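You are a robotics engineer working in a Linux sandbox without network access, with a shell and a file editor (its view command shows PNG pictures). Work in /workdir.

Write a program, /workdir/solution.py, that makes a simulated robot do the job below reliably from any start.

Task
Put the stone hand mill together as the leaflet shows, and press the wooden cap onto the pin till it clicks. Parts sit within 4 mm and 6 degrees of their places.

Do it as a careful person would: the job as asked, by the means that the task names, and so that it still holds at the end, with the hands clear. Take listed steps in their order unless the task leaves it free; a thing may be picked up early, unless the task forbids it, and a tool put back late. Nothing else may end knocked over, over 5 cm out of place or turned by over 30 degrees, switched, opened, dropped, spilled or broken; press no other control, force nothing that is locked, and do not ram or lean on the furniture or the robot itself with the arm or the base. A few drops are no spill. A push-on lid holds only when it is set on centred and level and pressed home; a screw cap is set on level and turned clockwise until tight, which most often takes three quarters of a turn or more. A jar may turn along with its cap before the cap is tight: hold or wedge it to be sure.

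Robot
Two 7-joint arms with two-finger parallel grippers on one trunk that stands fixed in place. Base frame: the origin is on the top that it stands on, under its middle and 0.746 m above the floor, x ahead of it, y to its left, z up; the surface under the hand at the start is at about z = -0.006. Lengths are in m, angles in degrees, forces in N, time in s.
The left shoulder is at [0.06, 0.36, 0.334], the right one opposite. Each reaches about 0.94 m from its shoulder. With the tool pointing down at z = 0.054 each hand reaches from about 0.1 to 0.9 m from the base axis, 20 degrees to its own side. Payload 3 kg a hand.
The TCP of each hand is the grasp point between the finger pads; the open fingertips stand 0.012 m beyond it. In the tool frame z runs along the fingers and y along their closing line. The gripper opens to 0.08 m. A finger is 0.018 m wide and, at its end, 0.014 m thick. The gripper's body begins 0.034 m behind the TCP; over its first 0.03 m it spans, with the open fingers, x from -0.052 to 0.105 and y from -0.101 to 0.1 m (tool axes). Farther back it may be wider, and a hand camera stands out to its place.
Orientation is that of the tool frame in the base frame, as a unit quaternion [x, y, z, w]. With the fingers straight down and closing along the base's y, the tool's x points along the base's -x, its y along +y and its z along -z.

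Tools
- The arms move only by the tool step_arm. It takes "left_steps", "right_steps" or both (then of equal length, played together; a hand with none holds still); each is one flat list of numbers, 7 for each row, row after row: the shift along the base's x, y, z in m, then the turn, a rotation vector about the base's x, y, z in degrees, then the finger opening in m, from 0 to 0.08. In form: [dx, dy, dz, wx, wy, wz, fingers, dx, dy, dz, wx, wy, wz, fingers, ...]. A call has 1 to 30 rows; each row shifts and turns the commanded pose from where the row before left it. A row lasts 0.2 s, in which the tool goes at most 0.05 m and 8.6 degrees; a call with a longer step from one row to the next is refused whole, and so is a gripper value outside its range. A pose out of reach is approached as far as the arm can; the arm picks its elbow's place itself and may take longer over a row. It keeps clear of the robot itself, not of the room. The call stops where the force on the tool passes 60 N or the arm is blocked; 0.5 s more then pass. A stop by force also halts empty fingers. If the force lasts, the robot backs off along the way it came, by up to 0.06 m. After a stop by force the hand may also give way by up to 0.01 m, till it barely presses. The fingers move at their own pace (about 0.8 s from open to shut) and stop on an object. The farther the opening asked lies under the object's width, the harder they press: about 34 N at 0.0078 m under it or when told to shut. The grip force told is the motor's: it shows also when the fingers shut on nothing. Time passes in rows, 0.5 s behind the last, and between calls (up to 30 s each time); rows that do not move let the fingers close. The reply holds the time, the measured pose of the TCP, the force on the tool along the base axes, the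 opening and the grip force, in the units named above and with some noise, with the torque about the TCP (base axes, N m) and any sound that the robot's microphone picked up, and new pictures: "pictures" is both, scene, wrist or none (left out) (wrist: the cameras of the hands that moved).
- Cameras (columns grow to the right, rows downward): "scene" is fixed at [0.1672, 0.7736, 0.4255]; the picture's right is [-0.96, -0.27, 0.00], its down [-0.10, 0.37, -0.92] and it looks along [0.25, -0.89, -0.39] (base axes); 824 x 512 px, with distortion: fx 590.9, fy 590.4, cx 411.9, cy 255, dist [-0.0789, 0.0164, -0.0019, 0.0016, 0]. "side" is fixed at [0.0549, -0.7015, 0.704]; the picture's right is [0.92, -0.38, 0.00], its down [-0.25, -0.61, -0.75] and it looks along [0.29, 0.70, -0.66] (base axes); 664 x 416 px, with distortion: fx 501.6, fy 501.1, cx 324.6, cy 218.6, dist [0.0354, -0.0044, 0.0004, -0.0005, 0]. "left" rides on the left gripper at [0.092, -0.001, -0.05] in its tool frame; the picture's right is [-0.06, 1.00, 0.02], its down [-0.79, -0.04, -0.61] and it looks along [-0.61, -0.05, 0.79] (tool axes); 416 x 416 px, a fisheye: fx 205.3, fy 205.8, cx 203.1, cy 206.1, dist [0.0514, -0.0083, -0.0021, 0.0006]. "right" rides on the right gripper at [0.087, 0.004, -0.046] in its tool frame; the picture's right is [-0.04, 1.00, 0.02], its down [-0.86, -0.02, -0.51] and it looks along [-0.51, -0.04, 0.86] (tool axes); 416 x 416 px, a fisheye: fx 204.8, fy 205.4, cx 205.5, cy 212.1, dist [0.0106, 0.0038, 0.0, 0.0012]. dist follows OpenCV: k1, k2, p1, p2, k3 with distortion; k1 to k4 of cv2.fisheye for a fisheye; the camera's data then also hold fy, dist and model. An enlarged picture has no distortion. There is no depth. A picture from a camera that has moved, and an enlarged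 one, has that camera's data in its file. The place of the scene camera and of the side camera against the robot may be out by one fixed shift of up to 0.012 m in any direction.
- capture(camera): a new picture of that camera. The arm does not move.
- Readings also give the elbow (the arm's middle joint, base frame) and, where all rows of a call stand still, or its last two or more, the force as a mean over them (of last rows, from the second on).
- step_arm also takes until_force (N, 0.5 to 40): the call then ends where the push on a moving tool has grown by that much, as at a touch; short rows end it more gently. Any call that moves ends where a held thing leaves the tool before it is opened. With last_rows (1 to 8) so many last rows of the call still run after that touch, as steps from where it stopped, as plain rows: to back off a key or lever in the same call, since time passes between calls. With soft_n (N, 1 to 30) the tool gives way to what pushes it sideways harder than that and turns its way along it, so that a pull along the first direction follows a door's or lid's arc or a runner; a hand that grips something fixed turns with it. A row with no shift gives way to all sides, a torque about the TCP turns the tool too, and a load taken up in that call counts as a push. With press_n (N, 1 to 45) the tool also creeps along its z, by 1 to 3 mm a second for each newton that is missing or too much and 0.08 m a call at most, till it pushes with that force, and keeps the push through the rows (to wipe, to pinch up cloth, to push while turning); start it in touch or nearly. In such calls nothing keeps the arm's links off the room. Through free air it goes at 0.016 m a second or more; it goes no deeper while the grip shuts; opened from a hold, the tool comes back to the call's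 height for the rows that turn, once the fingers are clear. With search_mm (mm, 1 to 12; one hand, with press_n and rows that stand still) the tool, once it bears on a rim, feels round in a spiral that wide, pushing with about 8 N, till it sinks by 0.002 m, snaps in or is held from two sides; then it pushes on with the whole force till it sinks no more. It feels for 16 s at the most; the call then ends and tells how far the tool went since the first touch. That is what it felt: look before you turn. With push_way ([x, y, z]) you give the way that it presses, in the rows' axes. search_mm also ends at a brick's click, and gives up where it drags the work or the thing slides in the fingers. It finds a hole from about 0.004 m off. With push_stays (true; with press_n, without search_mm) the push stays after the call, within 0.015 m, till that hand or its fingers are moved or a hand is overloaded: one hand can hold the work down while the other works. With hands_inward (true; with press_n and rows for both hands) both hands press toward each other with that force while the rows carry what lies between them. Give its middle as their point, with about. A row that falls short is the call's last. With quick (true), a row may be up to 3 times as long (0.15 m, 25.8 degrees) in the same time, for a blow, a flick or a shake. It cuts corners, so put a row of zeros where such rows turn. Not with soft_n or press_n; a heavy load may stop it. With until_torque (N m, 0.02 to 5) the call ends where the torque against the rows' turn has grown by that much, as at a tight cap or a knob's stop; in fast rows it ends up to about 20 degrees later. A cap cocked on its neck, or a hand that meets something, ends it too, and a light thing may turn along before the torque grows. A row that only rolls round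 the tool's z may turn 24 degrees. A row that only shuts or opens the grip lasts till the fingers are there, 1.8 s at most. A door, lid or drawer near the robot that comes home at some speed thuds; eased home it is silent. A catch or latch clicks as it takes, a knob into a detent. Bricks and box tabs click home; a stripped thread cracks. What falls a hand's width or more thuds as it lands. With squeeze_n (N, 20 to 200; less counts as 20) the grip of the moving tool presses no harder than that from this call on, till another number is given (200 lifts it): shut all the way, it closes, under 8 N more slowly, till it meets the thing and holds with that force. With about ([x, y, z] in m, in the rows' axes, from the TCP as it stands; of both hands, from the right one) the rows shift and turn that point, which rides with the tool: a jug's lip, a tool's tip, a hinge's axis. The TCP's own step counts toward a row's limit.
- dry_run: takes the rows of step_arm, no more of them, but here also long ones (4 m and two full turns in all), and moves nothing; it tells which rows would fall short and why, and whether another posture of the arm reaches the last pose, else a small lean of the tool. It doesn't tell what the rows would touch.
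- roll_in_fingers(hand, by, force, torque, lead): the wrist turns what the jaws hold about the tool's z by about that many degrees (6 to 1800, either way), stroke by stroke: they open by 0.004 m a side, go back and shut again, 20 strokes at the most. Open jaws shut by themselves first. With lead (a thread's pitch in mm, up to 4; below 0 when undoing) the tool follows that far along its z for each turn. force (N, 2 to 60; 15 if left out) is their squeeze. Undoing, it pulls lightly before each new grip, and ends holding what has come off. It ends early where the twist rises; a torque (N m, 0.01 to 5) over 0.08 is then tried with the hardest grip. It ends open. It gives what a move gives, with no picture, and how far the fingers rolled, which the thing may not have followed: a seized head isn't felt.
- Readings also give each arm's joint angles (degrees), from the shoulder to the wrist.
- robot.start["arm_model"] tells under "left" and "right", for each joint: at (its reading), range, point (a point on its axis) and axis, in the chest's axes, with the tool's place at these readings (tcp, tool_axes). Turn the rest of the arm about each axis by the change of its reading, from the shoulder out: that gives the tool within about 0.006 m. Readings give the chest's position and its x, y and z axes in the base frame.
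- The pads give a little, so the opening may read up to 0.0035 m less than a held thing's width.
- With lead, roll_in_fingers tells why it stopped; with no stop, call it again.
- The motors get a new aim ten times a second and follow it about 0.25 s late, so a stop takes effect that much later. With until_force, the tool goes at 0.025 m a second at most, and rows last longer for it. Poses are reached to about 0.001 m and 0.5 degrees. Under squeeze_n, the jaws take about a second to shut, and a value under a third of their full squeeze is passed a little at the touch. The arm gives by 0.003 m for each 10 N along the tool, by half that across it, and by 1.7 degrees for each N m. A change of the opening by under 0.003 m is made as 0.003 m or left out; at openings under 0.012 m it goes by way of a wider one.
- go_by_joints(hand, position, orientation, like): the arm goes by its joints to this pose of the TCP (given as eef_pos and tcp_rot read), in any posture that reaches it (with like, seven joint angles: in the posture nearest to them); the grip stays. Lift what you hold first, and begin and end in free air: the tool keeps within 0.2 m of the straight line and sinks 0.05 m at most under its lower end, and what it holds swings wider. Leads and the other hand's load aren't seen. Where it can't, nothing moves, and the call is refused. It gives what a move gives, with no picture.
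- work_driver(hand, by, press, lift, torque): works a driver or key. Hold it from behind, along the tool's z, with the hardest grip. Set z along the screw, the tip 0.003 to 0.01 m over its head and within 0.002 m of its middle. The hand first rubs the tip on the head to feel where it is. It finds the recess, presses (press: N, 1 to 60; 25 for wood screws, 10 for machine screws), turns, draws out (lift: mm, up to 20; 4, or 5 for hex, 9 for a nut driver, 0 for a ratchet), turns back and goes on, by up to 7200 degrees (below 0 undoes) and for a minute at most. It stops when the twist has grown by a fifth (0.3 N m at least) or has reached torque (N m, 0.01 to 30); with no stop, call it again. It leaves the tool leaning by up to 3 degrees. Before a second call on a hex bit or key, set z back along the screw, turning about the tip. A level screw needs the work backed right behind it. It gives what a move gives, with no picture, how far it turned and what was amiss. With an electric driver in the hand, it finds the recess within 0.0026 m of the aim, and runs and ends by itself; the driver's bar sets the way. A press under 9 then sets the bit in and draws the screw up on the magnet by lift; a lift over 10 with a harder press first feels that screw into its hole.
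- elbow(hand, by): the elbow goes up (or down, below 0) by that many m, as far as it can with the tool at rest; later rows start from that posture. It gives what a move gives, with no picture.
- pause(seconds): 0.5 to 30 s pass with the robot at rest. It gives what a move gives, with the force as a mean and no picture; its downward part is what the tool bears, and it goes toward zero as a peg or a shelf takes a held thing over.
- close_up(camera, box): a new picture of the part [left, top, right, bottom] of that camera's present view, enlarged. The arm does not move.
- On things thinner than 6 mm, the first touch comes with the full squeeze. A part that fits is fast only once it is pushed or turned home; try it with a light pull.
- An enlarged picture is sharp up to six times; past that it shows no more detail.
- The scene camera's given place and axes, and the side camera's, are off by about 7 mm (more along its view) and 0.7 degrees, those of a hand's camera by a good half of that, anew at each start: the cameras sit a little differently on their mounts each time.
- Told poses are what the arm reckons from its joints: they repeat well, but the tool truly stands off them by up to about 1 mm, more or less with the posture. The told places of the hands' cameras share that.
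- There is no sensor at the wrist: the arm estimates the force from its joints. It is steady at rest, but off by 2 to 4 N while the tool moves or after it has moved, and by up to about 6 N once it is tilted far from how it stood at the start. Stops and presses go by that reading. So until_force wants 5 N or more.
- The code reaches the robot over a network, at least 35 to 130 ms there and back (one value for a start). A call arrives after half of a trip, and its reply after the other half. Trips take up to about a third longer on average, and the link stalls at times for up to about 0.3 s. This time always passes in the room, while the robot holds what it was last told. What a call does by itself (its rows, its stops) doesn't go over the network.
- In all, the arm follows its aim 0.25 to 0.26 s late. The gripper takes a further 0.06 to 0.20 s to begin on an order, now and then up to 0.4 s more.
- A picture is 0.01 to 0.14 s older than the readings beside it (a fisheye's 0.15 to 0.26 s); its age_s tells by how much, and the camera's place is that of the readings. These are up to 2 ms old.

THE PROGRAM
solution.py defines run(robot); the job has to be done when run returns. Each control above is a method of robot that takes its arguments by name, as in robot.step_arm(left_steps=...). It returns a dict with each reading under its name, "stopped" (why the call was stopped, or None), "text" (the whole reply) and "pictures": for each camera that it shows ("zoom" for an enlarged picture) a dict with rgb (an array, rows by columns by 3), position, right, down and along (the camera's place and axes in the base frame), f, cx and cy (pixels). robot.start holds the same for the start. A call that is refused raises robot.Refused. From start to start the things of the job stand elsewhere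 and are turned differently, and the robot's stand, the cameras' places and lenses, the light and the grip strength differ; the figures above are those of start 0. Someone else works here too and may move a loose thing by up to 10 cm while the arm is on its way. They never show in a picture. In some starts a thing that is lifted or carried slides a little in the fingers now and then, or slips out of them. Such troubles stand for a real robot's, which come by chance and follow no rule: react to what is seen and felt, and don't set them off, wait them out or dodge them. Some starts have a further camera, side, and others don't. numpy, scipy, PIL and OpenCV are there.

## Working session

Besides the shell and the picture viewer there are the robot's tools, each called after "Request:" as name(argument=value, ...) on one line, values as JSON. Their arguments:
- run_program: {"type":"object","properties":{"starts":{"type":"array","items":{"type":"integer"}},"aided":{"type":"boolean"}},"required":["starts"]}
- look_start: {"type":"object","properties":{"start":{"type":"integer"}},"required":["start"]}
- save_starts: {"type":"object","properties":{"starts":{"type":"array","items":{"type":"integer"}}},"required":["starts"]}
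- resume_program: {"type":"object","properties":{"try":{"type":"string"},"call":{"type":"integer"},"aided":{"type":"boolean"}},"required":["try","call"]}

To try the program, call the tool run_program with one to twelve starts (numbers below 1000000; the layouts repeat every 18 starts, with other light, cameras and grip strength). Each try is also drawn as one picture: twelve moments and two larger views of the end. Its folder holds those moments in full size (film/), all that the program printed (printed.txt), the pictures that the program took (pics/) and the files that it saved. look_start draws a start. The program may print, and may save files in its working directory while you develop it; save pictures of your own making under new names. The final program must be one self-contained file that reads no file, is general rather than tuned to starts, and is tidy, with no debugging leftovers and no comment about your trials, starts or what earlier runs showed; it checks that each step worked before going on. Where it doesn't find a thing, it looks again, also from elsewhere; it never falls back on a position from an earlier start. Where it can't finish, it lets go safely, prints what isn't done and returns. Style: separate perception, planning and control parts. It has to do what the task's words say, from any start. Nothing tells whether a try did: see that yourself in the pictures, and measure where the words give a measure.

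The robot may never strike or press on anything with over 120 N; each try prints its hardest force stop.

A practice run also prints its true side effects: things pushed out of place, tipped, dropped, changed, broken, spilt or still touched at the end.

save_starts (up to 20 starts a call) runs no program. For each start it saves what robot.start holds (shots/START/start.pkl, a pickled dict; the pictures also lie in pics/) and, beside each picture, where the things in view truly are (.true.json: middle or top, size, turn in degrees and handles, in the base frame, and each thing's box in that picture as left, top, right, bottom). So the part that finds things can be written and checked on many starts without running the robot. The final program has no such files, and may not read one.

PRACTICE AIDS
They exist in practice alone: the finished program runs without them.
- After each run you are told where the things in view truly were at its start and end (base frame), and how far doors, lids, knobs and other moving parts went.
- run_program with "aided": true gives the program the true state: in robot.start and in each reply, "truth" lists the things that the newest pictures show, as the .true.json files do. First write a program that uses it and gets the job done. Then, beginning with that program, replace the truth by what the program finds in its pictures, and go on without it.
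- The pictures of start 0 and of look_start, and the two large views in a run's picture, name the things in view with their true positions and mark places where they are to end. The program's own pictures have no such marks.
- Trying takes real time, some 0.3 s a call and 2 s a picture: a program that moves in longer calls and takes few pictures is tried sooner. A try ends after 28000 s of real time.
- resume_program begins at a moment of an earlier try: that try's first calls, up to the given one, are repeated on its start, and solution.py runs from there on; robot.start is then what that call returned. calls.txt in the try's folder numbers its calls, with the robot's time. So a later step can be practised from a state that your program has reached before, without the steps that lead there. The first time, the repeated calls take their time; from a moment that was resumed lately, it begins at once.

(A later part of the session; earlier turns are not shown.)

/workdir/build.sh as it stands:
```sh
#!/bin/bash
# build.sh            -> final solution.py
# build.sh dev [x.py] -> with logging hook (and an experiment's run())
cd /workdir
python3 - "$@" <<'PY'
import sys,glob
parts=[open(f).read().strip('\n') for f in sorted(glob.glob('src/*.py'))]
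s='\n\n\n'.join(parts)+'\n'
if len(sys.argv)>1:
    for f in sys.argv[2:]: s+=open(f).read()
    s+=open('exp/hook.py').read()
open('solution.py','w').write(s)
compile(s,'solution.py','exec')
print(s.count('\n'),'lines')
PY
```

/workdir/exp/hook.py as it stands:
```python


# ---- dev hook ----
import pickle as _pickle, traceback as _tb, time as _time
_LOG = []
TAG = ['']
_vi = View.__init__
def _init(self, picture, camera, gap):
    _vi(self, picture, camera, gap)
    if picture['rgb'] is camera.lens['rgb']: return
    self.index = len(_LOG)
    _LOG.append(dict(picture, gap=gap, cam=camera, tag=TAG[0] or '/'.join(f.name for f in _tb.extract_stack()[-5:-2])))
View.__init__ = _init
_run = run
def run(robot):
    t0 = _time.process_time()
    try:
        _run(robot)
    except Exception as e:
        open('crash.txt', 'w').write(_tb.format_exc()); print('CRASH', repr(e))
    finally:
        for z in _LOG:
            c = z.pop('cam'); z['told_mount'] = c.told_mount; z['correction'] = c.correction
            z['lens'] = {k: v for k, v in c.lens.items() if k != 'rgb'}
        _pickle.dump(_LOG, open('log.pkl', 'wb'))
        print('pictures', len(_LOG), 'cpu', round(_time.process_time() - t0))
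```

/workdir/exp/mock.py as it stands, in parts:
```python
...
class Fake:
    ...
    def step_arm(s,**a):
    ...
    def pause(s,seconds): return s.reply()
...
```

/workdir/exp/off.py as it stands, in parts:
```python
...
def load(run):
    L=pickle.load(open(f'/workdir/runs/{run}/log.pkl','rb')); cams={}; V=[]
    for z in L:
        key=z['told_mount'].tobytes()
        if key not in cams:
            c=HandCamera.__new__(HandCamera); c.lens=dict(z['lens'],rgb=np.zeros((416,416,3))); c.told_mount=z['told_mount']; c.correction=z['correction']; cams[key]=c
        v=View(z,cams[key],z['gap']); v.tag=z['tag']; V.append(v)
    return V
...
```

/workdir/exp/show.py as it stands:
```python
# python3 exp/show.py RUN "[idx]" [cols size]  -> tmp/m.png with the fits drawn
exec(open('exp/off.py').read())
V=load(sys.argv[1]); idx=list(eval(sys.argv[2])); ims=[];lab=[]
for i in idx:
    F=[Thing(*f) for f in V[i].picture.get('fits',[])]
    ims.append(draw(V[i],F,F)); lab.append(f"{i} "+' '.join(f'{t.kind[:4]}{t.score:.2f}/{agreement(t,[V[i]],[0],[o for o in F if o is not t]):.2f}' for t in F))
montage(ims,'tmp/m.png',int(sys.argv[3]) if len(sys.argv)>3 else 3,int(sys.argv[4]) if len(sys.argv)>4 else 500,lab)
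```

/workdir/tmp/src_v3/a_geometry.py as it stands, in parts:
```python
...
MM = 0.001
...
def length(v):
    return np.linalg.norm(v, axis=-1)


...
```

```bash
cd /workdir && sed -n '129,143p' runs/030_start62/trace.txt | cut -c1-200; grep -A4 "> lift .* stone" runs/030_start62/trace.txt | grep -v '^--' | cut -c1-170 | tail -36; grep measure_base runs/030_start62/trace.txt; for s in 68 73 54 72 75 76 79; do echo == $s; grep -B1 -A5 "> lift .* stone" runs/030_start$s/trace.txt | grep -v sees_load| cut -c1-170; done
```

```text
[319s c198 p51] > pick right stone([299.9 204.8  19.1] y104 t0.2 q0.81)
[325s c199 p51]     r  ask [0. 0. 0.] err [-0.2  0.1  0. ] z 178.5 F [-0.2  0.9 -0.8] gap 64.0  
[327s c200 p51]     r J 1.8s dq 2 [ 69  23   2 120  -1  38 -32] ask [-84.5 215.8 -49.7] err [-0.5  0.1  0.2] z 129.0 F [ 0.5 -1.6  1.3] gap 64.0  
[329s c201 p51]     r  ask [  0.2  -0.  -69.4] err [-0.3 -0.1 -0.4] z 59.0 F [-1.3  1.7 -1.2] gap 64.0  
[329s c204 p52]   track stone([298.5 205.1  19.1] y104 t0.2 q0.63) 0.3s
[332s c205 p52]     r  ask [-1.1  0.1  0.1] err [-0.1 -0.1 -0.2] z 59.2 F [ 0.   1.4 -1.5] gap 64.0  
[336s c206 p52]     r {'until_force': 8} ask [  0.    0.  -22.1] err [-0.2  0.5 -0.4] z 36.8 F [-0.3 -0.4  0.7] gap 64.0  
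[336s c208 p53]   track stone([298.2 205.4  19.1] y104 t0.2 q0.44) 0.3s
[338s c209 p53]     r  ask [0. 0. 0.] err [-0.   0.4 -0.2] z 36.9 F [-1.   0.5  0.1] gap 51.2  
[338s c209 p53] > lift right stone([298.2 205.4  19.1] y104 t0.2 q0.44)
[340s c210 p53]     r  ask [0. 0. 8.] err [-0.3 -1.  -4.4] z 40.6 F [  0.7   0.1 -11.5] gap 51.2  
[341s c211 p53]     r  ask [0.3 1.  4.4] err [-0.3  0.8  0.7] z 45.7 F [  1.1   1.9 -12.4] gap 51.5  
[341s c212 p53] !! the stone slipped out of the fingers
[342s c212 p53]     r  ask [ 0.  0. 22.] err [0.8 1.4 4.9] z 72.2 F [ 0.6  0.5 -3.5] gap 13.3  stopped in row 3 (right hand): the held thing left the tool
[344s c213 p53]     r  ask [ 0.   0.  56.8] err [ 0.  -0.5 -0.3] z 128.7 F [-0.3  1.6 -1.6] gap 0.0  
[342s c212 p53]     r  ask [ 0.  0. 22.] err [0.8 1.4 4.9] z 72.2 F [ 0.6  0.5 -3.5] gap 13.3  stopped in row 3 (right hand): the held thing left the tool
[526s c335 p86] > lift right stone([308.3 208.7  19. ] y103 t0.1 q0.52)
[528s c336 p86]     r  ask [0. 0. 8.] err [-0.7 -0.2 -3.9] z 40.6 F [ -0.2   1.6 -11.7] gap 51.2  
[529s c337 p86]     r  ask [0.7 0.2 3.9] err [0.  0.2 0.2] z 44.7 F [ -2.4   1.  -11.1] gap 51.7  
[529s c338 p86] !! the stone slipped out of the fingers
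[530s c338 p86]     r  ask [ 0.  0. 22.] err [0.4 0.9 4.1] z 70.6 F [ 1.6  1.4 -0.8] gap 16.1  stopped in row 3 (right hand): the held thing left the tool
[592s c381 p97] > lift right stone([320.  213.2  19. ] y103 t0.2 q0.47)
[594s c382 p97]     r  ask [0. 0. 8.] err [ 0.2 -0.6 -3.8] z 41.4 F [  0.    0.8 -11.4] gap 51.2  
[595s c383 p97]     r  ask [-0.2  0.6  3.8] err [0.3 0.7 1. ] z 46.2 F [  0.1   1.3 -12.2] gap 51.5  
[596s c384 p97]     r  ask [ 0.  0. 22.] err [0.6 0.9 4.1] z 71.7 F [-0.2  0.6 -0.7] gap 32.0  stopped in row 3 (right hand): the held thing left the tool
[596s c384 p97] > sees_load right
[706s c454 p115] > lift right stone([327.2 217.1  19.1] y102 t0.2 q0.42)
[707s c455 p115]     r  ask [0. 0. 8.] err [ 0.2 -0.7 -3.7] z 41.4 F [ -0.2  -0.1 -10.2] gap 51.2  
[708s c456 p115]     r  ask [-0.2  0.7  3.7] err [-0.6  0.7  0.9] z 46.0 F [ -0.5   0.9 -10.7] gap 51.5  
[709s c457 p115]     r  ask [ 0.  0. 22.] err [-0.1  0.5  3.8] z 71.2 F [ 1.6  1.9 -1.9] gap 30.4  stopped in row 3 (right hand): the held thing left the tool
[709s c457 p115] > sees_load right
[875s c565 p144] > lift right stone([332.1 219.5  19.1] y101 t0.2 q0.47)
[877s c566 p144]     r  ask [0. 0. 8.] err [-0.3 -0.1 -2.6] z 42.6 F [  0.1   0.5 -10.9] gap 51.5  
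[877s c567 p144] !! the stone slipped out of the fingers
[878s c567 p144]     r  ask [0.3 0.1 2.6] err [ 0.4 -0.2  2.9] z 48.1 F [-1.3  2.2  0.4] gap 0.0  stopped in row 2 (right hand): the held thing left the tool
[880s c568 p144]     r  ask [ 0.   0.  80.9] err [0.3 0.3 0.4] z 129.4 F [ 0.2  2.2 -0.2] gap 0.0  
[944s c612 p155] > lift right stone([331.4 218.5  19.2] y100 t0.2 q0.50)
[945s c613 p155]     r  ask [0. 0. 8.] err [-1.  -1.  -3.6] z 41.7 F [ -0.1   1.9 -11.9] gap 51.2  
[946s c614 p155]     r  ask [1.  1.  3.6] err [1.  0.4 0.4] z 45.7 F [ -0.2  -0.1 -10.4] gap 51.7  
[946s c615 p155] !! the stone slipped out of the fingers
[948s c615 p155]     r  ask [ 0.  0. 22.] err [0.  0.7 3. ] z 70.5 F [ 0.4  2.  -1.1] gap 14.8  stopped in row 3 (right hand): the held thing left the tool
[1014s c662 p166] > lift right stone([336.2 220.4  19.1] y100 t0.2 q0.52)
[1016s c663 p166]     r  ask [0. 0. 8.] err [-0.4 -0.3 -3.5] z 41.4 F [  0.5   1.5 -10.3] gap 51.5  
[1017s c664 p166]     r  ask [0.4 0.3 3.5] err [-0.3 -0.3  0.4] z 45.3 F [  0.6   1.1 -10.2] gap 51.7  
[1017s c665 p166] !! the stone slipped out of the fingers
[1018s c665 p166]     r  ask [ 0.  0. 22.] err [0.4 1.3 4. ] z 71.1 F [-0.3  1.8 -0.8] gap 15.1  stopped in row 3 (right hand): the held thing left the tool
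[1141s c748 p188] > lift left stone([344.6 222.1  18.9] y99 t0.2 q0.82)
[1142s c749 p188]     l  ask [0. 0. 8.] err [-0.7  0.2 -3.8] z 41.3 F [ -2.9  -2.  -12.3] gap 51.2  
[1144s c750 p188]     l  ask [ 0.7 -0.2  3.8] err [ 0.2 -0.3  0.2] z 45.3 F [ -1.6  -0.6 -12.2] gap 51.5  
[1145s c751 p188]     l  ask [ 0.  0. 22.] err [0.  0.  4.2] z 71.4 F [ 0.6 -2.9 -1.4] gap 27.8  stopped in row 3 (left hand): the held thing left the tool
[1145s c751 p188] > sees_load left
[39s c33 p7]   measure_base base([354.3 -32.7  22.8] y-0 t0.0 q0.67) 2.2s
== 68
[334s c219 p53]     r  ask [0. 0. 0.] err [-0.2  0.2  0.4] z 34.5 F [-2.6 -1.3  5.5] gap 47.3  
[334s c219 p53] > lift right stone([252.3 270.2  16.4] y-61 t0.2 q0.71)
[336s c220 p53]     r  ask [0. 0. 8.] err [ 0.2 -0.4 -2.9] z 39.3 F [-0.2 -2.  -9.2] gap 47.3  
[336s c221 p53] !! the stone slipped out of the fingers
[337s c221 p53]     r  ask [-0.2  0.4  2.9] err [-0.   0.   3.9] z 46.1 F [ 0.7 -0.3  1.5] gap 0.0  stopped in row 2 (right hand): the held thing left the tool
[339s c222 p53]     r  ask [ 0.   0.  82.9] err [ 0.2  0.  -0.1] z 128.9 F [0.3 1.4 0.5] gap 0.0  
[339s c222 p53] > locate stone
--
[399s c265 p64]     r  ask [0. 0. 0.] err [0.3 0.3 0.3] z 34.4 F [-0.3 -0.3  2.8] gap 47.2  
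[399s c265 p64] > lift right stone([252.8 269.4  16.4] y-63 t0.2 q0.74)
[401s c266 p64]     r  ask [0. 0. 8.] err [-0.2 -0.1 -2.9] z 39.3 F [-1.5 -0.1 -9.7] gap 47.2  
[402s c267 p64]     r  ask [0.2 0.1 2.9] err [ 0.7 -0.2  2.7] z 44.9 F [  1.4   1.  -10.8] gap 47.2  
[403s c268 p64]     r  ask [ 0.  0. 22.] err [-0.9  0.4  0.2] z 67.1 F [  1.1   0.2 -11.2] gap 47.2  
[403s c270 p65]   find_held stone([253.  269.2  49.3] y-62 t0.5 q0.76) 0.3s
== 73
[321s c207 p53]     r  ask [0. 0. 0.] err [ 0.5 -0.2  0.2] z 43.7 F [1.4 3.4 0.5] gap 47.7  
[321s c207 p53] > lift right stone([337.8 366.5  25.8] y-6 t0.2 q0.68)
[323s c208 p53]     r  ask [0. 0. 8.] err [-0.2 -1.  -3.9] z 47.7 F [ 0.4  1.3 -9.8] gap 47.7  
[325s c209 p53]     r  ask [0.2 1.  3.9] err [-0.4  1.3  4.6] z 56.2 F [ 2.3  3.5 -9.7] gap 47.7  
[325s c210 p53] !! the stone slipped out of the fingers
[326s c210 p53]     r  ask [ 0.  0. 22.] err [1.  0.7 0.6] z 78.8 F [-0.9  1.6  0.5] gap 11.1  stopped in row 3 (right hand): the held thing left the tool
[328s c211 p53]     r  ask [ 0.  0. 58.] err [-0.3 -0.2 -0.3] z 136.5 F [-0.7 -1.3  0.7] gap 0.0  
--
[389s c255 p64]     r  ask [0. 0. 0.] err [0.1 0.1 0.3] z 43.7 F [1.9 0.7 0.7] gap 47.7  
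[389s c255 p64] > lift right stone([338.9 368.5  25.8] y-4 t0.1 q0.67)
[390s c256 p64]     r  ask [0. 0. 8.] err [-0.3 -0.6 -3. ] z 48.5 F [ 0.1  1.  -7.6] gap 47.7  
[392s c257 p64]     r  ask [0.3 0.6 3. ] err [-0.2 -0.1  3.7] z 55.2 F [  0.3   0.3 -10. ] gap 47.7  
[393s c258 p64]     r  ask [ 0.  0. 22.] err [ 0.1  0.  -0.4] z 76.8 F [ 0.9  1.2 -8.2] gap 47.7  
[393s c261 p65]   find_held stone([338.8 369.   58.5] y-4 t0.6 q0.74) 0.3s
== 54
[326s c212 p53]     r  ask [0. 0. 0.] err [0.1 0.1 0.4] z 38.0 F [0.5 0.  0.2] gap 47.3  
[326s c212 p53] > lift right stone([305.5 227.6  20. ] y144 t0.1 q0.58)
[327s c213 p53]     r  ask [0. 0. 8.] err [-0.4 -0.3 -3. ] z 42.8 F [-0.2 -0.7 -9.8] gap 47.3  
[328s c214 p53]     r  ask [0.4 0.3 3. ] err [-0.3  0.3  3.7] z 49.5 F [ 0.4  1.  -9.7] gap 47.3  
[329s c215 p53]     r  ask [ 0.  0. 22.] err [-0.4 -0.3 -0.7] z 70.8 F [  0.9   0.2 -10.8] gap 47.3  
[329s c218 p54]   find_held stone([305.3 227.4  52. ] y144 t0.5 q0.74) 0.3s
== 72
[328s c204 p53]     r  ask [0. 0. 0.] err [-0.2 -0.9  0.5] z 37.2 F [-2.5 -2.5  7.3] gap 47.1  
[328s c204 p53] > lift right stone([307.4 230.3  18.9] y143 t0.2 q0.56)
[330s c205 p53]     r  ask [0. 0. 8.] err [ 0.3 -0.7 -3.2] z 41.7 F [  0.3   0.1 -11. ] gap 47.1  
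[331s c206 p53]     r  ask [-0.3  0.7  3.2] err [-0.8  0.   2.7] z 47.6 F [  0.2   0.3 -11. ] gap 47.1  
[332s c207 p53]     r  ask [ 0.  0. 22.] err [0.5 0.2 0.6] z 70.2 F [ -0.4  -1.2 -11.1] gap 47.1  
[332s c210 p54]   find_held stone([307.9 230.4  53.2] y142 t0.8 q0.73) 0.4s
== 75
[366s c233 p56]     r  ask [0. 0. 0.] err [ 0.1 -0.1 -0.1] z 40.3 F [ 1.1 -1.4  2.2] gap 46.0  
[366s c233 p56] > lift right stone([314.2 284.2  23. ] y-87 t0.0 q0.72)
[367s c234 p56]     r  ask [0. 0. 8.] err [-0.5 -0.6 -3. ] z 45.4 F [ 0.5  2.  -9.5] gap 45.9  
[368s c235 p56]     r  ask [0.5 0.6 3. ] err [ 0.4 -0.4  3. ] z 51.4 F [ 0.2  1.2 -9.7] gap 45.9  
[370s c236 p56]     r  ask [ 0.  0. 22.] err [-0.5  0.4 -0.7] z 72.7 F [  2.3   1.1 -10.1] gap 45.9  
[370s c238 p57]   find_held stone([314.7 284.2  55.1] y-88 t0.8 q0.77) 0.3s
== 76
[466s c288 p76]     r  ask [0. 0. 0.] err [-0.2  0.   0.2] z 34.0 F [0.6 1.9 5.3] gap 47.5  
[466s c288 p76] > lift right stone([262.6 374.3  16.2] y72 t0.1 q0.69)
[467s c289 p76]     r  ask [0. 0. 8.] err [-0.4 -0.3 -3. ] z 38.8 F [ 1.   1.7 -6.8] gap 47.5  
[468s c290 p76]     r  ask [0.4 0.3 3. ] err [0.4 0.1 3.2] z 45.0 F [-0.1  0.5 -8.2] gap 47.5  
[469s c291 p76]     r  ask [ 0.  0. 22.] err [ 0.4 -0.1 -0.5] z 66.5 F [-1.1  1.8 -7.3] gap 47.5  
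[469s c293 p77]   find_held stone([263.3 374.6  48.8] y72 t0.6 q0.73) 0.3s
== 79
[318s c206 p53]     r  ask [0. 0. 0.] err [ 0.  -0.2  0.5] z 34.1 F [-0.7 -1.7 -1.3] gap 48.4  
[318s c206 p53] > lift right stone([271.8 354.4  15.7] y-179 t0.2 q0.79)
[320s c207 p53]     r  ask [0. 0. 8.] err [-0.4 -0.3 -3.5] z 38.3 F [ -0.1  -0.4 -10.6] gap 47.9  
[321s c208 p53]     r  ask [0.4 0.3 3.5] err [ 0.7  0.3 -0.1] z 41.7 F [ -0.2   0.3 -11.3] gap 47.7  
[322s c209 p53]     r  ask [ 0.  0. 22.] err [ 0.3 -0.   3. ] z 66.8 F [ -0.4   0.5 -10.1] gap 47.7  
[323s c210 p53]     r  ask [-0.3  0.  -3. ] err [-0.3  0.2  0.4] z 64.2 F [ -0.1   0.5 -10.1] gap 47.7  
```

```bash
cd /workdir && sed -n '95,424p' src/a_geometry.py
```

```text
    normal = np.cross(a, b)
    if length(normal) < 1e-9:
        normal = np.cross(a, Y if abs(a[1]) < 0.9 else X)
    return unit(normal) * angle_between(a, b)


def heading(v):
    return np.degrees(np.arctan2(v[1], v[0]))


def wrap(degrees):
    return (degrees + 180) % 360 - 180


FINGERS_DOWN = turn(180 * Y)


def lattice(xs, ys, zs):
    return np.array(list(itertools.product(xs, ys, zs)), float)


def span_of(half, step):
    return np.linspace(-half, half, 2 * round(half / step) + 1)


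def box_distance(points, low, high):
    outside = np.maximum(low - points, points - high)
    return length(np.maximum(outside, 0)) + np.minimum(outside.max(-1), 0)


def box_surface(low, high, spacing):
    points = lattice(*(np.linspace(a, b, int(np.ceil((b - a) / spacing)) + 1) for a, b in zip(low, high)))
    return points[box_distance(points, low, high) > -1e-9]


def straight_edge(start, end, normal_a, normal_b, spacing):
    """Edge samples: each is a point, a tangent and the normals of the two faces."""
    start, end = np.array(start, float), np.array(end, float)
    count = max(2, round(length(end - start) / spacing))
    return np.array([[start + (end - start) * (i + 0.5) / count, unit(end - start), normal_a, normal_b]
                     for i in range(count)])


def round_edge(centre, radius, normal_a, normal_b, spacing):
    """Edge samples on a level circle; the normals are given as (outward, upward)."""
    count = max(16, round(2 * np.pi * radius / spacing))
    angles = np.arange(count) * 2 * np.pi / count
    out = np.outer(np.cos(angles), X) + np.outer(np.sin(angles), Y)
    return np.stack([centre + radius * out, np.cross(Z, out),
                     normal_a[0] * out + normal_a[1] * Z, normal_b[0] * out + normal_b[1] * Z], 1)


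def ring(centre, radius):
    return round_edge(centre, radius, (0, 1), (0, 1), radius / 4)[:, 0]


class Shape:
    """A solid that stands on its origin, with z up. Sharp edges show even inside its outline."""

    def __init__(self, radius, height):
        self.radius, self.height = radius, height
        self.edges, self.sharp = np.zeros((0, 4, 3)), np.zeros(0, bool)

    def add_edge(self, samples, sharp=True):
        self.edges = np.concatenate([self.edges, samples])
        self.sharp = np.concatenate([self.sharp, np.full(len(samples), sharp)])

    def outline(self, eye):
        """Points and tangents of the lines that face the eye."""
        facing = np.einsum("nij,nj->ni", self.edges[:, 2:], eye - self.edges[:, 0]) > 0
        shown = (facing[:, 0] != facing[:, 1]) | (self.sharp & facing[:, 0])
        return self.edges[shown, 0], self.edges[shown, 1]

    @cached_property
    def core(self):
        """Points spread through the solid."""
        across = np.linspace(-self.radius, self.radius, 17)
        points = lattice(across, across, np.linspace(0.05, 0.95, 8) * self.height)
        return points[self.distance(points) < 0]


class Block(Shape):
    def __init__(self, size, spacing, bore=0.0):
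        super().__init__(np.hypot(size[0], size[1]) / 2, size[2])
        self.low = np.array([-size[0] / 2, -size[1] / 2, 0])
        self.high, self.bore = self.low + size, bore
        self.surface = box_surface(self.low, self.high, 2 * spacing)
        for i, a, b in itertools.product(range(3), (-1, 1), (-1, 1)):
            along, first, second = np.roll(np.eye(3), -i, 0)
            middle = (self.low + self.high + (a * first + b * second) * size) / 2
            half = along * size / 2
            self.add_edge(straight_edge(middle - half, middle + half, a * first, b * second, spacing), False)
        if bore:
            self.add_edge(round_edge(0 * Z, bore, (0, -1), (0, -1), spacing / 2))
            self.add_edge(round_edge(size[2] * Z, bore, (0, 1), (0, 1), spacing / 2))

    def distance(self, points):
        solid = box_distance(points, self.low, self.high)
        return np.maximum(solid, self.bore - length(points[..., :2])) if self.bore else solid


class Turned(Shape):
    """A solid of revolution. Its profile of (radius, height) corners runs up the outer side."""

    def __init__(self, profile, spacing, sharp=()):
        self.corners = np.array(profile, float)
        super().__init__(*self.corners.max(0))
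        self.sides = np.roll(self.corners, -1, 0) - self.corners
        normals = unit(self.sides)[:, ::-1] * [1, -1]
        flanks = []
        for i, (corner, side) in enumerate(zip(self.corners, self.sides)):
            if corner[0] > 0:
                ring_spacing = min(spacing, max(corner[0] / 8, 1.0))
                self.add_edge(round_edge(corner[1] * Z, corner[0], normals[i - 1], normals[i], ring_spacing),
                              i in sharp)
            if side[1] > 0:
                count = max(1, round(length(side) / spacing))
                flanks += [[*(corner + side * (k + 0.5) / count), *normals[i]] for k in range(count)]
        self.flanks = np.array(flanks)
        rings = [*self.corners[self.corners[:, 0] > 0], *self.flanks[::3, :2]]
        self.surface = np.concatenate([round_edge(z * Z, r, (0, 1), (0, 1), 5.0)[:, 0] for r, z in rings])

    def outline(self, eye):
        points, tangents = ([part] for part in super().outline(eye))
        r, z, outward, upward = self.flanks.T
        cosine = (r * outward - upward * (eye[2] - z)) / (outward * max(np.hypot(*eye[:2]), 1e-6))
        grazed = np.abs(cosine) < 1
        r, z, outward, upward = self.flanks[grazed].T
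        for sign in (-1, 1):
            angle = np.arctan2(eye[1], eye[0]) + sign * np.arccos(cosine[grazed])
            c, s = np.cos(angle), np.sin(angle)
            points.append(np.array([r * c, r * s, z]).T)
            tangents.append(np.array([-upward * c, -upward * s, outward]).T)
        return np.concatenate(points), np.concatenate(tangents)

    def distance(self, points):
        r = np.hypot(points[..., 0], points[..., 1])[..., None] - self.corners[:, 0]
        z = points[..., 2:] - self.corners[:, 1]
        dr, dz = self.sides.T
        along = np.clip((r * dr + z * dz) / (dr * dr + dz * dz), 0, 1)
        on_axis = (self.corners[:, 0] == 0) & (dr == 0)
        gap = np.hypot(r - along * dr, z - along * dz)[..., ~on_axis].min(-1)
        crossed = ((z < 0) != (z < dz)) & ((r * dz < z * dr) == (dz > 0)) & ~on_axis
        return np.where(crossed.sum(-1) % 2, -gap, gap)


STONE_RADIUS, STONE_HEIGHT, EYE_RADIUS = 69.9, 30.0, 22.8
SLOT_HALF_LENGTH, SLOT_HALF_WIDTH, SLOT_DEPTH = 42.9, 10.9, 10.0
HANDLE_OFFSET, HANDLE_HOLE_RADIUS, HANDLE_HOLE_DEPTH = 50.0, 8.5, 22.0
TRAY_FLOOR, BORE_FLOOR, BED_HEIGHT, BOSS_HEIGHT = 12.0, 34.0, 52.0, 58.0
PIN_SHOULDER, PIN_LENGTH = 56.6, 65.6
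BRIDGE_SIZE = (82.3, 19.7, 17.7)
BOARD_SIZE = (180.0, 180.0, 10.0)


class Runner(Turned):
    """The upper stone: its slot runs along x and its handle hole lies on +y."""

    def __init__(self):
        r, h, eye = STONE_RADIUS, STONE_HEIGHT, EYE_RADIUS
        super().__init__([(eye, 0), (r - 0.8, 0), (r, 2), (r, h - 4.4), (r - 4.4, h), (eye + 2, h), (eye, h - 2.4)],
                         4.0, sharp=(3, 4, 6))
        self.slot_low = np.array([-SLOT_HALF_LENGTH, -SLOT_HALF_WIDTH, h - SLOT_DEPTH])
        self.slot_high = np.array([SLOT_HALF_LENGTH, SLOT_HALF_WIDTH, 2 * h])
        kept = box_distance(self.edges[:, 0], self.slot_low, self.slot_high) > 0
        self.edges, self.sharp = self.edges[kept], self.sharp[kept]
        for a, b in itertools.product((-1, 1), repeat=2):
            corner = (a * SLOT_HALF_LENGTH, b * SLOT_HALF_WIDTH, h)
            self.add_edge(straight_edge((a * eye, corner[1], h), corner, Z, Z, 1.2))
            self.add_edge(straight_edge((corner[0], 0, h), corner, Z, Z, 1.2))
        self.add_edge(round_edge(HANDLE_OFFSET * Y + h * Z, HANDLE_HOLE_RADIUS, (0, 1), (0, 1), 0.9))

    def distance(self, points):
        slot = box_distance(points, self.slot_low, self.slot_high)
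        hole = np.hypot(points[..., 0], points[..., 1] - HANDLE_OFFSET) - HANDLE_HOLE_RADIUS
        return np.maximum(super().distance(points), -np.minimum(slot, hole))


class Rack(Block):
    """The board that carries two sockets."""

    def __init__(self):
        super().__init__(BOARD_SIZE, 6.0)
        self.socket = Turned([(8.4, 0), (15, 0), (15, 14), (8.4, 14)], 3.0)
        self.places = np.array([[-45, 45, BOARD_SIZE[2]], [45, 45, BOARD_SIZE[2]]])
        for place, (radius, height) in itertools.product(self.places, self.socket.corners[2:]):
            self.add_edge(round_edge(place + height * Z, radius, (0, 1), (0, 1), 3.0))

    def distance(self, points):
        sockets = [self.socket.distance(points - place) for place in self.places]
        return np.min([super().distance(points), *sockets], 0)


class Easel(Shape):
    """The leaflet on its stand: its foot runs along y and it leans back toward +x."""

    def __init__(self, width=420.0, slope=300.0, lean=np.radians(30), depth=193.0):
        super().__init__(np.hypot(width / 2, depth), slope * np.cos(lean) + 5)
        top, half = slope * np.array([np.sin(lean), 0, np.cos(lean)]), width / 2 * Y
        self.normal = np.array([-np.cos(lean), 0, np.sin(lean)])
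        self.low, self.high = -half, half + depth * X + self.height * Z
        self.surface = np.array([-half, half, top - half, top + half])
        for start, end in ((-half, half), (top - half, top + half), (-half, top - half), (half, top + half)):
            self.add_edge(straight_edge(start + 3 * Z, end + 3 * Z, self.normal, -self.normal, 8.0))

    def distance(self, points):
        return np.maximum(box_distance(points, self.low, self.high), points @ self.normal)


SHAPES = {
    "base": Turned([(0, 0), (94.4, 0), (105, 28), (99, 28), (94, TRAY_FLOOR), (STONE_RADIUS, TRAY_FLOOR),
                    (STONE_RADIUS, BED_HEIGHT - 2), (STONE_RADIUS - 2, BED_HEIGHT), (22.2, BED_HEIGHT),
                    (18, BOSS_HEIGHT), (8.4, BOSS_HEIGHT), (7.5, BOSS_HEIGHT - 1), (7.5, BORE_FLOOR),
                    (0, BORE_FLOOR)], 5.0, sharp=(2, 3, 5, 7, 9, 10, 11)),
    "stone": Runner(),
    "pin": Turned([(0, 0), (6, 0), (7, 1), (7, 28), (5, 30), (5, PIN_SHOULDER - 0.5), (4, PIN_SHOULDER),
                   (4, PIN_LENGTH - 1.3), (2.8, PIN_LENGTH), (0, PIN_LENGTH)], 1.2, sharp=(3, 4, 5, 7)),
    "bridge": Block(BRIDGE_SIZE, 2.0, bore=5.9),
    "cap": Turned([(0, 0), (12.5, 0), (13, 2), (13, 14), (11, 19), (6.2, 22), (0, 22)], 1.0),
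    "handle": Turned([(0, 0), (6.8, 0), (8, 1.5), (8, 24), (10.5, 24), (11.5, 30), (13.5, 70),
                      (12, 86), (9.4, 89.3), (4.7, 92), (0, 92)], 1.5),
    "board": Block(BOARD_SIZE, 6.0),
    "rack": Rack(),
    "leaflet": Easel(),
}


@dataclass(frozen=True, eq=False)
class Thing:
    """A shape at a pose; score tells how well the pictures bear it out, from 0 to 1."""
    kind: str
    pose: np.ndarray
    scale: float = 1.0
    score: float = 0.0

    @property
    def shape(self):
        return SHAPES[self.kind]

    @property
    def mm(self):
        return self.scale * MM

    @property
    def middle(self):
        return self.on_axis(self.shape.height / 2)

    @property
    def extent(self):
        return np.hypot(self.shape.radius, self.shape.height / 2) * self.mm

    @property
    def tilt(self):
        return angle_between(axis(self.pose), Z)

    def on_axis(self, height):
        return apply(self.pose, height * self.mm * Z)

    def at(self, pose):
        return replace(self, pose=pose)

    def moved(self, motion):
        return self.at(motion @ self.pose)

    def surface(self):
        return apply(self.pose, self.shape.surface * self.mm)

    def distance(self, points):
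        return self.shape.distance(to_local(self.pose, points) / self.mm) * self.mm

    def outline(self, eye):
        points, tangents = self.shape.outline(to_local(self.pose, eye) / self.mm)
        return apply(self.pose, points * self.mm), tangents @ self.pose[:3, :3].T

    def overlap(self, others):
        """The share of the thing that lies inside the others."""
        core = apply(self.pose, self.shape.core * self.mm)
        return sum(np.mean(other.distance(core) < -MM) for other in others)

    def set_down(self, spot):
        """The thing in the same attitude, resting with its middle over spot."""
        foot = np.array([*self.middle[:2], self.surface()[:, 2].min()])
        return self.moved(shift(spot - foot))


FINGERTIP, PAD_WIDTH, WIDE_OPEN = 12 * MM, 18 * MM, 80 * MM


def finger_boxes(gap):
    """The fingers in the tool frame, as boxes (frame, low corner, high corner)."""
    boxes = []
    for side in (0, 180):
        pad = turn(side * Z) @ shift(gap / 2 * Y)
        shank = pad @ shift(np.array([0, 12, -5]) * MM) @ turn(30 * X)
        boxes += [(pad, (-9, 0, -5.5), (9, 15, 12)), (shank, (-10, -4, -22), (10, 4, 0)),
                  (pad, (-10.5, 12, -36), (10.5, 27, -23))]
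    return [(frame, np.array(low) * MM, np.array(high) * MM) for frame, low, high in boxes]


PALM_BOX = (np.eye(4), np.array([-23, -103, -112]) * MM, np.array([23, 103, -34]) * MM)


@lru_cache(maxsize=None)
def finger_points(gap):
    return np.concatenate([apply(frame, box_surface(low, high, 4.5 * MM))
                           for frame, low, high in finger_boxes(gap)])


def points_on(*boxes):
    """Points on boxes that are given as (low corner, high corner, spacing), in millimetres."""
    return np.concatenate([box_surface(np.array(low), np.array(high), step) for low, high, step in boxes]) * MM


def hand_points():
    """Points on the palm, its plug and the flange, in the tool frame."""
    return points_on((PALM_BOX[1] / MM, PALM_BOX[2] / MM, 11), ((-53, -19, -88), (-28, 19, -48), 11),
                     ((-48, -85, -165), (48, 85, -112), 25), ((-50, -50, -290), (50, 50, -165), 25))


def wrist_points():
    """Points on the wrist and the forearm; the wrist's hinge runs along y and the forearm comes from -z."""
    drum = [ring(y * Z, radius) for y, radius in ((-60, 20), (-35, 48), (20, 52), (75, 52), (105, 40), (125, 15))]
    strut = [ring(80 * Y - z * Z, 35) for z in (60, 120)]
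    return np.concatenate([apply(turn(-90 * X), np.concatenate(drum)), *strut])[::2] * MM


def camera_points(camera):
    return points_on((camera / MM - (14, 16, 30), camera / MM + (24, 16, 6), 10), ((23, -7, -100), (85, 7, -68), 14))
```

```bash
cd /workdir && sed -n '205,214p' runs/030_start62/calls.txt | cut -c1-250; python3 exp/show.py 030_start62 "[52,53,64,187,188,189]" 3 420; ls exp | tr '\n' ' '
```

```text
205 332.3 s step_arm
206 335.8 s step_arm
207 336.9 s pause
208 337.0 s close_up
209 338.5 s step_arm
210 340.1 s step_arm
211 341.3 s step_arm
212 342.5 s step_arm
213 344.1 s step_arm
214 346.7 s go_by_joints
absent.py aid.py cal.py drop.py e1.py e10.py e11.py e12.py e13.py e14.py e2.py e3.py e4.py e5.py e6.py e7.py e8.py e9.py hook.py k1.py k10.py k11.py k12.py k13.py k14.py k15.py k16.py k2.py k3.py k4.py k5.py k6.py k7.py k8.py k9.py lay.py leaf.py lib0.py meas.py meas2.py mock.py off.py par.sh pole.py room.py shape.py shape2.py show.py sim.py t1.py t2.py t3.py trace.py 
```

View /workdir/tmp/m.png

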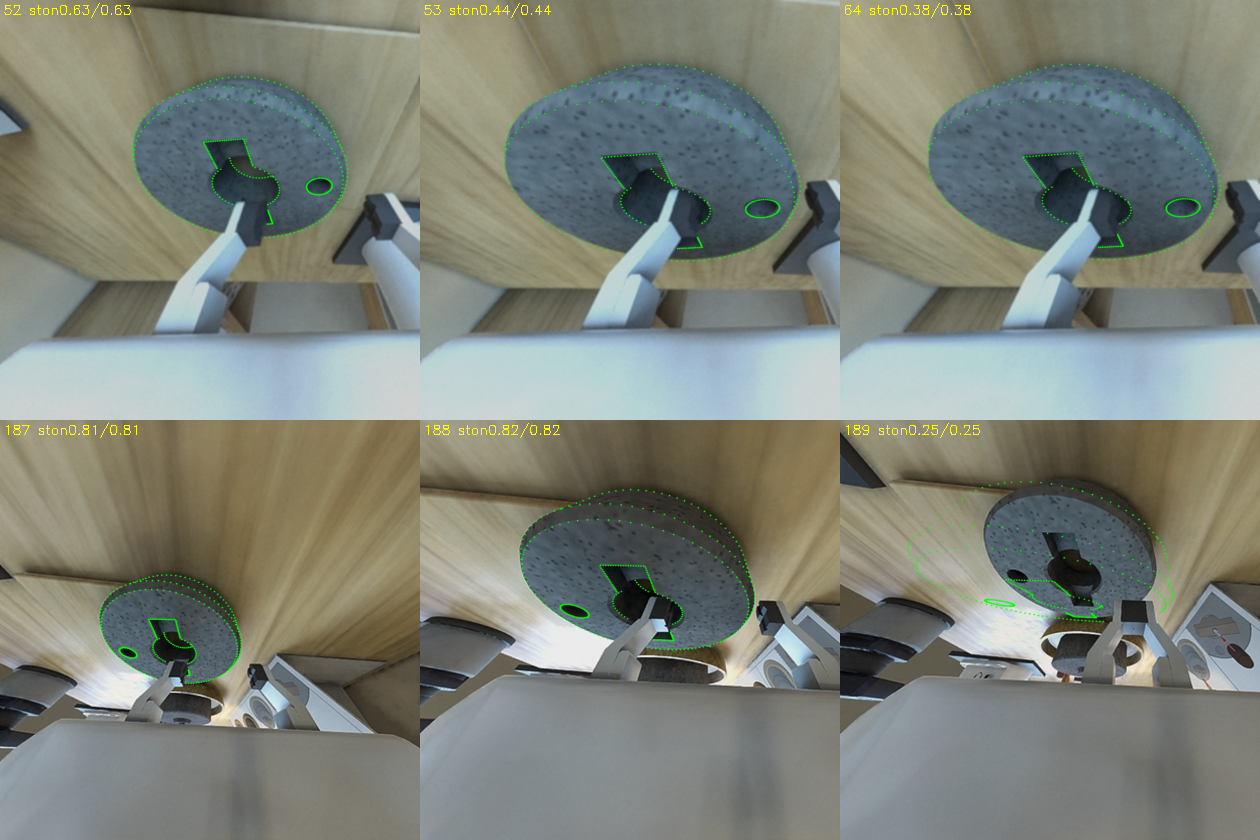

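```bash
cd /workdir && for s in 68 73 54 72 75 76 79; do echo == $s $(python3 -c "
import pickle;L=pickle.load(open('runs/030_start$s/log.pkl','rb'));print([round(f[2],3) for z in L for f in z.get('fits',[])][-1])"); awk '/> insert .* stone/{f=1} f&&/until_force/{g=1} g{print} /> review/{if(g)exit}' runs/030_start$s/trace.txt | grep -v '>' | cut -c17-150; done; cat exp/e12.py | head -60; cat exp/aid.py
```

```text
== 68 0.982
    r {'until_force': 25} ask [ -1.6   1.  -46.8] err [ 0.3  0.7 -0.4] z 78.0 F [-0.9  0.  -7.4] gap 47.2  
    r {'until_force': 25} ask [-1.1  0.4 -2.8] err [ 0.2 -0.3  0.4] z 75.9 F [ 0.6  0.1 -4. ] gap 47.2  
    r  ask [ 0.9 -0.5  0. ] err [ 0.3  0.7 -1.7] z 74.0 F [0.  0.1 1.9] gap 50.9  
    r  ask [ 0.  0. 12.] err [ 0.1  0.1 -0.4] z 86.7 F [-0.2  0.   0.1] gap 51.1  
    r  ask [ 0.  0. 20.] err [-0.4 -0.5 -0.2] z 106.7 F [ 0.1 -1.6 -0.6] gap 51.1  
== 73 0.993
    r {'until_force': 25} ask [ -1.9   0.5 -47.3] err [-0.7  0.7 -0.3] z 87.8 F [ 0.6 -0.2 -7.9] gap 47.7  
    r {'until_force': 25} ask [-0.9  0.2 -2.9] err [ 0.8 -0.1 -0. ] z 85.1 F [ 0.2  0.7 -8. ] gap 47.7  
    r  ask [ 0.9 -0.3  0. ] err [-0.1  0.3  0.3] z 85.4 F [0.  0.3 1. ] gap 51.6  
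    r  ask [ 0.  0. 12.] err [-0.4  0.1 -0. ] z 97.2 F [1.4 1.4 0. ] gap 51.6  
    r  ask [ 0.  0. 20.] err [-0.1  0.2 -0.1] z 117.1 F [-0.4  1.5  1.3] gap 51.6  
== 54 0.979
    r {'until_force': 25} ask [  2.   -0.6 -46.7] err [-0.1  0.7 -1.5] z 80.9 F [-0.3  0.1 -9.1] gap 47.3  
    r {'until_force': 25} ask [ 1.2 -0.6 -2.4] err [0.1 0.  0. ] z 79.5 F [ 0.6 -0.9 -9.7] gap 47.3  
    r  ask [-1.   0.3  0. ] err [ 0.6  0.7 -0.6] z 78.9 F [ 2.3  0.1 -0.4] gap 51.5  
    r  ask [ 0.  0. 12.] err [-0.1 -0.7  0. ] z 91.3 F [ 0.5  0.5 -1.1] gap 51.2  
    r  ask [ 0.  0. 20.] err [-0.3 -0.3  0. ] z 111.3 F [ 0.6 -0.4 -1. ] gap 51.2  
== 72 0.986
    r {'until_force': 25} ask [  2.   -0.4 -46.7] err [-0.   0.  -1.1] z 79.0 F [  0.2  -0.7 -11.3] gap 47.1  
    r {'until_force': 25} ask [ 1.2 -0.3 -2.5] err [0.1 0.1 0.6] z 77.8 F [-0.1 -0.4 -9.3] gap 47.1  
    r  ask [-1.   0.2  0. ] err [ 0.4 -0.1 -0.4] z 77.0 F [ 1.1  0.4 -0.7] gap 51.1  
    r  ask [ 0.  0. 12.] err [ 0.2 -0.2 -0.5] z 88.8 F [-0.2 -0.7 -1.5] gap 51.1  
    r  ask [ 0.  0. 20.] err [ 0.1 -0.1 -0.1] z 109.0 F [ 0.3  0.2 -0.2] gap 51.1  
== 75 0.954
    r {'until_force': 25} ask [  2.5  -0.7 -46.8] err [-0.4  0.1  0. ] z 81.4 F [-0.1  0.3 -8.5] gap 45.9  
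    r {'until_force': 25} ask [ 0.7 -0.2 -1.5] err [-0.4 -0.  -0.2] z 79.7 F [ 1.5  0.  -9. ] gap 45.9  
    r  ask [-0.9  0.3  0. ] err [ 0.3  0.2 -0.2] z 79.6 F [ 1.9  0.6 -0.4] gap 49.0  
    r  ask [ 0.  0. 12.] err [ 0.1  0.3 -0.4] z 91.4 F [0.4 0.3 0.1] gap 49.0  
    r  ask [ 0.  0. 20.] err [-0.  -0.3  0.2] z 111.8 F [ 0.8  1.1 -0.2] gap 49.0  
== 76 0.998
    r {'until_force': 25} ask [ -1.7   1.2 -47.4] err [-0.4  0.1  0.4] z 79.1 F [ 1.5  2.5 -7.1] gap 47.5  
    r {'until_force': 25} ask [-0.9  0.6 -3.1] err [0.1 0.3 0.3] z 76.0 F [ 0.6  1.1 -7.5] gap 47.5  
    r  ask [ 0.8 -0.5  0. ] err [-0.4  0.2 -0. ] z 75.8 F [2.  0.2 3.4] gap 50.6  
    r  ask [ 0.  0. 12.] err [-0.4 -0.1 -0.2] z 87.6 F [1.1 1.9 2.5] gap 50.6  
    r  ask [ 0.  0. 20.] err [-0.  -0.  -0.7] z 107.0 F [0.9 2.3 2.5] gap 50.6  
== 79 0.988
    r {'until_force': 25} ask [ -2.1   0.4 -47.1] err [-0.1 -0.2 -0.8] z 78.0 F [  0.8  -0.9 -10.7] gap 47.7  
    r {'until_force': 25} ask [-1.1  0.3 -2.7] err [ 0.5 -0.3  0.7] z 76.6 F [ 0.3 -0.9 -9.1] gap 47.7  
    r  ask [ 1.  -0.2  0. ] err [-0.   0.8 -0.2] z 75.9 F [ 0.   0.4 -0.3] gap 50.9  
    r  ask [ 0.  0. 12.] err [-0.4 -0.3 -0.2] z 87.8 F [ 0.2 -0.7 -1.3] gap 50.7  
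    r  ask [ 0.  0. 20.] err [-0.4 -0.3 -0.3] z 107.7 F [-0.6  0.3 -1.1] gap 50.7  


def run(robot):
    np.set_printoptions(suppress=True, linewidth=200, precision=2, floatmode='fixed')
    F = open('out.txt', 'w')
    def say(*a): print(*a, file=F, flush=True)
    def step(rows, **o):
        r = robot.step_arm(right_steps=[float(v) for row in rows for v in row], **o)
        return r
    def d(r): return f"z{r['right_eef_pos'][2]*1e3:.1f} gap{r['right_finger_gap']*1e3:.1f} G{r['right_gripper_force']:.1f} F{r['right_wrist_force'][2]:.1f} {'OUT' if r['stopped'] else ''}"
    z0 = robot.pause(seconds=0.5)['right_eef_pos'][2]
    for sq in (200, 200, 200):
        a = step([[0, 0, 0, 0, 0, 0, 0]] * 2, squeeze_n=sq)
        b = step([[0, 0, 0.0075, 0, 0, 0, 0]] * 2)
        say(sq, d(a), '|', d(b))
        if b['right_finger_gap'] > 0.045:
            c = step([[0, 0, (z0 - b['right_eef_pos'][2]) / 8, 0, 0, 0, 0]] * 8)
            c = step([[0, 0, 0, 0, 0, 0, 0.064]] * 2)
        else:
            c = step([[0, 0, 0, 0, 0, 0, 0.064]] * 2)
        step([[0, 0, (z0 - c['right_eef_pos'][2]) / 8, 0, 0, 0, 0.064]] * 8, until_force=8)


NAMES = dict(base='base', millstone='stone', pin='pin', bridge='bridge', cap='cap', handle='handle', leaflet='leaflet')
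def true_scene(robot, arms):
    sc = Scene([a.limb.shoulder for a in arms])
    T = {t['name'].split()[-1]: t for t in robot.start['truth']}
    sc.table = T['base']['foot_top_z'][0]; sc.scale = T['base']['size'][0] / 0.21
    for n, k in NAMES.items():
        if n not in T: continue
        t = T[n]
        if k == 'leaflet':
            sc.things[k] = Thing(k, shift([*t['centre'][:2], sc.table]) @ turn((t['yaw'] + 90) * Z) @ shift(-0.0965 * X))
        else:
            sc.things[k] = Thing(k, shift([*t['centre'][:2], t['foot_top_z'][0]]) @ turn(t['yaw'] * Z), sc.scale)
    return sc
def go(sc, arm, pose):
    if arm.limb.ease(pose) < 0 or sc.clearance(apply(pose, arm.limb.points(arm.gap))) < 0.015: return False
    path = route(sc, arm.limb, arm.pose, pose, arm.limb.points(arm.gap))
    if path is None or not arm.can_follow(path): return False
    arm.follow(path, FREE_SPEED)
    e = length(origin(arm.pose) - origin(pose))
    if e > 0.003 or arm.reply['stopped']: print('off', arm.side, TAG[0], round(e, 4), arm.reply['stopped'])
    return True
def overhead(arm, x, y, z, pitch):
    pose = turn(pitch * Y) @ FINGERS_DOWN
    return shift(np.array([x, y, z]) - origin(pose @ arm.camera.mount)) @ pose
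def park(sc, a): go(sc, a, shift([0.44, 0.38 * np.sign(a.limb.shoulder[1]), 0.58]) @ FINGERS_DOWN) or print('no park')
def view_from(sc, a, *wish):
    for i, p in zip(range(4), viewpoints(sc, a.limb, *wish)):
        if go(sc, a, p):
            e = np.array(a.reply[a.side + '_elbow']) - a.limb.shoulder
            side = (turn(-a.limb.posture(a.pose)[0] * Z)[:3, :3] @ e)[1]
            if i or abs(side) > 0.1: print(' ', TAG[0], i, round(side, 2), end=';')
            return True
    print('none', TAG[0], wish[1:])
```

```bash
cd /workdir && cat > exp/e15.py <<'EOF'


def run(robot):
    np.set_printoptions(suppress=True, linewidth=200, precision=2, floatmode='fixed')
    def step(rows, **o): return robot.step_arm(right_steps=[float(v) for row in rows for v in row], **o)
    def d(r): return f"z{r['right_eef_pos'][2]*1e3:.1f} g{r['right_finger_gap']*1e3:.1f} G{r['right_gripper_force']:.0f} F{r['right_wrist_force'][2]:.1f} M{length(np.array(r['right_moment'][:2])):.2f} {'OUT' if r['stopped'] else ''}"
    r = robot.pause(seconds=0.5); z0 = r['right_eef_pos'][2]
    for extra in (8, 6, 4, 3, 2, 1, 0):
        z = z0 - extra * MM
        step([[0, 0, (z - r['right_eef_pos'][2]) / 4, 0, 0, 0, 0.06]] * 4, until_force=8)
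        a = step([[0, 0, 0, 0, 0, 0, 0]] * 2)
        b = step([[0, 0, 0.005, 0, 0, 0, 0]] * 4)
        c = robot.pause(seconds=10)
        e = step([[0, 0, 0.01, 0, 0, 0, 0], [0, 0, -0.01, 0, 0, 0, 0]] * 3)
        print(extra, d(a), '|', d(b), '|', d(c), '|', d(e))
        if e['right_finger_gap'] < 0.045: break
        step([[0, 0, (z + 0.002 - e['right_eef_pos'][2]) / 8, 0, 0, 0, 0]] * 8)
        r = step([[0, 0, 0, 0, 0, 0, 0.06]] * 2)
EOF
./build.sh dev exp/e15.py
```

```text
2091 lines
```

Request:
resume_program(try="030_start62", call=208, aided=true)

```text
start 62: the program ran to its end; ended at 440 s after 34 calls; force stops 0; side effects: the hand isn't clear of mill stone; picture: runs/031_start62/film.png
truly, at the start (base frame, m): stone mill base middle [0.355, -0.033, 0.023], turned -94.0 degrees; steel pivot pin middle [0.404, -0.229, 0.038], turned 27.0 degrees; upper millstone middle [0.3, 0.205, 0.018], turned 104.0 degrees; wooden bridge middle [0.326, -0.417, 0.001], turned 170.0 degrees; wooden mill handle middle [0.278, -0.252, 0.052], turned 58.0 degrees; wooden pin cap middle [0.235, -0.361, 0.004], turned 167.0 degrees; beech socket board middle [0.362, -0.283, 0.005], turned -83.0 degrees; hand mill leaflet middle [0.616, 0.004, 0.124], turned -84.0 degrees; square beech board middle [0.275, 0.187, -0.003], turned -86.0 degrees
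truly, at the end (base frame, m): stone mill base middle [0.355, -0.033, 0.023], turned -94.0 degrees; steel pivot pin middle [0.354, -0.034, 0.063], turned 38.0 degrees; upper millstone middle [0.3, 0.203, 0.018], turned 103.0 degrees; wooden bridge middle [0.326, -0.417, 0.001], turned 170.0 degrees; wooden mill handle middle [0.278, -0.252, 0.052], turned 58.0 degrees; wooden pin cap middle [0.235, -0.361, 0.004], turned 167.0 degrees; square beech board middle [0.275, 0.187, -0.003], turned -86.0 degrees; hand mill leaflet middle [0.616, 0.004, 0.124], turned -84.0 degrees
8 z29.2 g51.2 G21 F-0.7 M0.61  | z45.0 g52.5 G20 F-16.5 M0.45  | z45.3 g52.5 G21 F-15.4 M0.38  | z47.1 g51.7 G21 F-7.4 M0.21 
6 z24.6 g51.2 G20 F0.8 M0.30  | z44.0 g52.8 G21 F-14.0 M0.63  | z44.3 g52.8 G21 F-13.7 M0.77  | z46.2 g52.0 G18 F-6.4 M0.29 
4 z23.8 g51.5 G21 F1.1 M0.19  | z39.4 g52.3 G21 F-14.3 M0.58  | z39.5 g52.3 G21 F-14.3 M0.58  | z45.5 g52.5 G21 F-7.8 M0.38 
3 z30.4 g51.2 G21 F0.6 M0.26  | z46.5 g52.3 G21 F-13.3 M0.30  | z47.0 g52.3 G21 F-14.0 M0.34  | z49.1 g51.5 G21 F-8.1 M0.44 
2 z30.4 g51.2 G21 F-1.1 M0.45  | z50.6 g0.0 G5 F-2.7 M0.14 OUT | z50.6 g0.0 G15 F-2.6 M0.14  | z50.8 g0.0 G16 F0.6 M0.28 
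pictures 0 cpu 0
```

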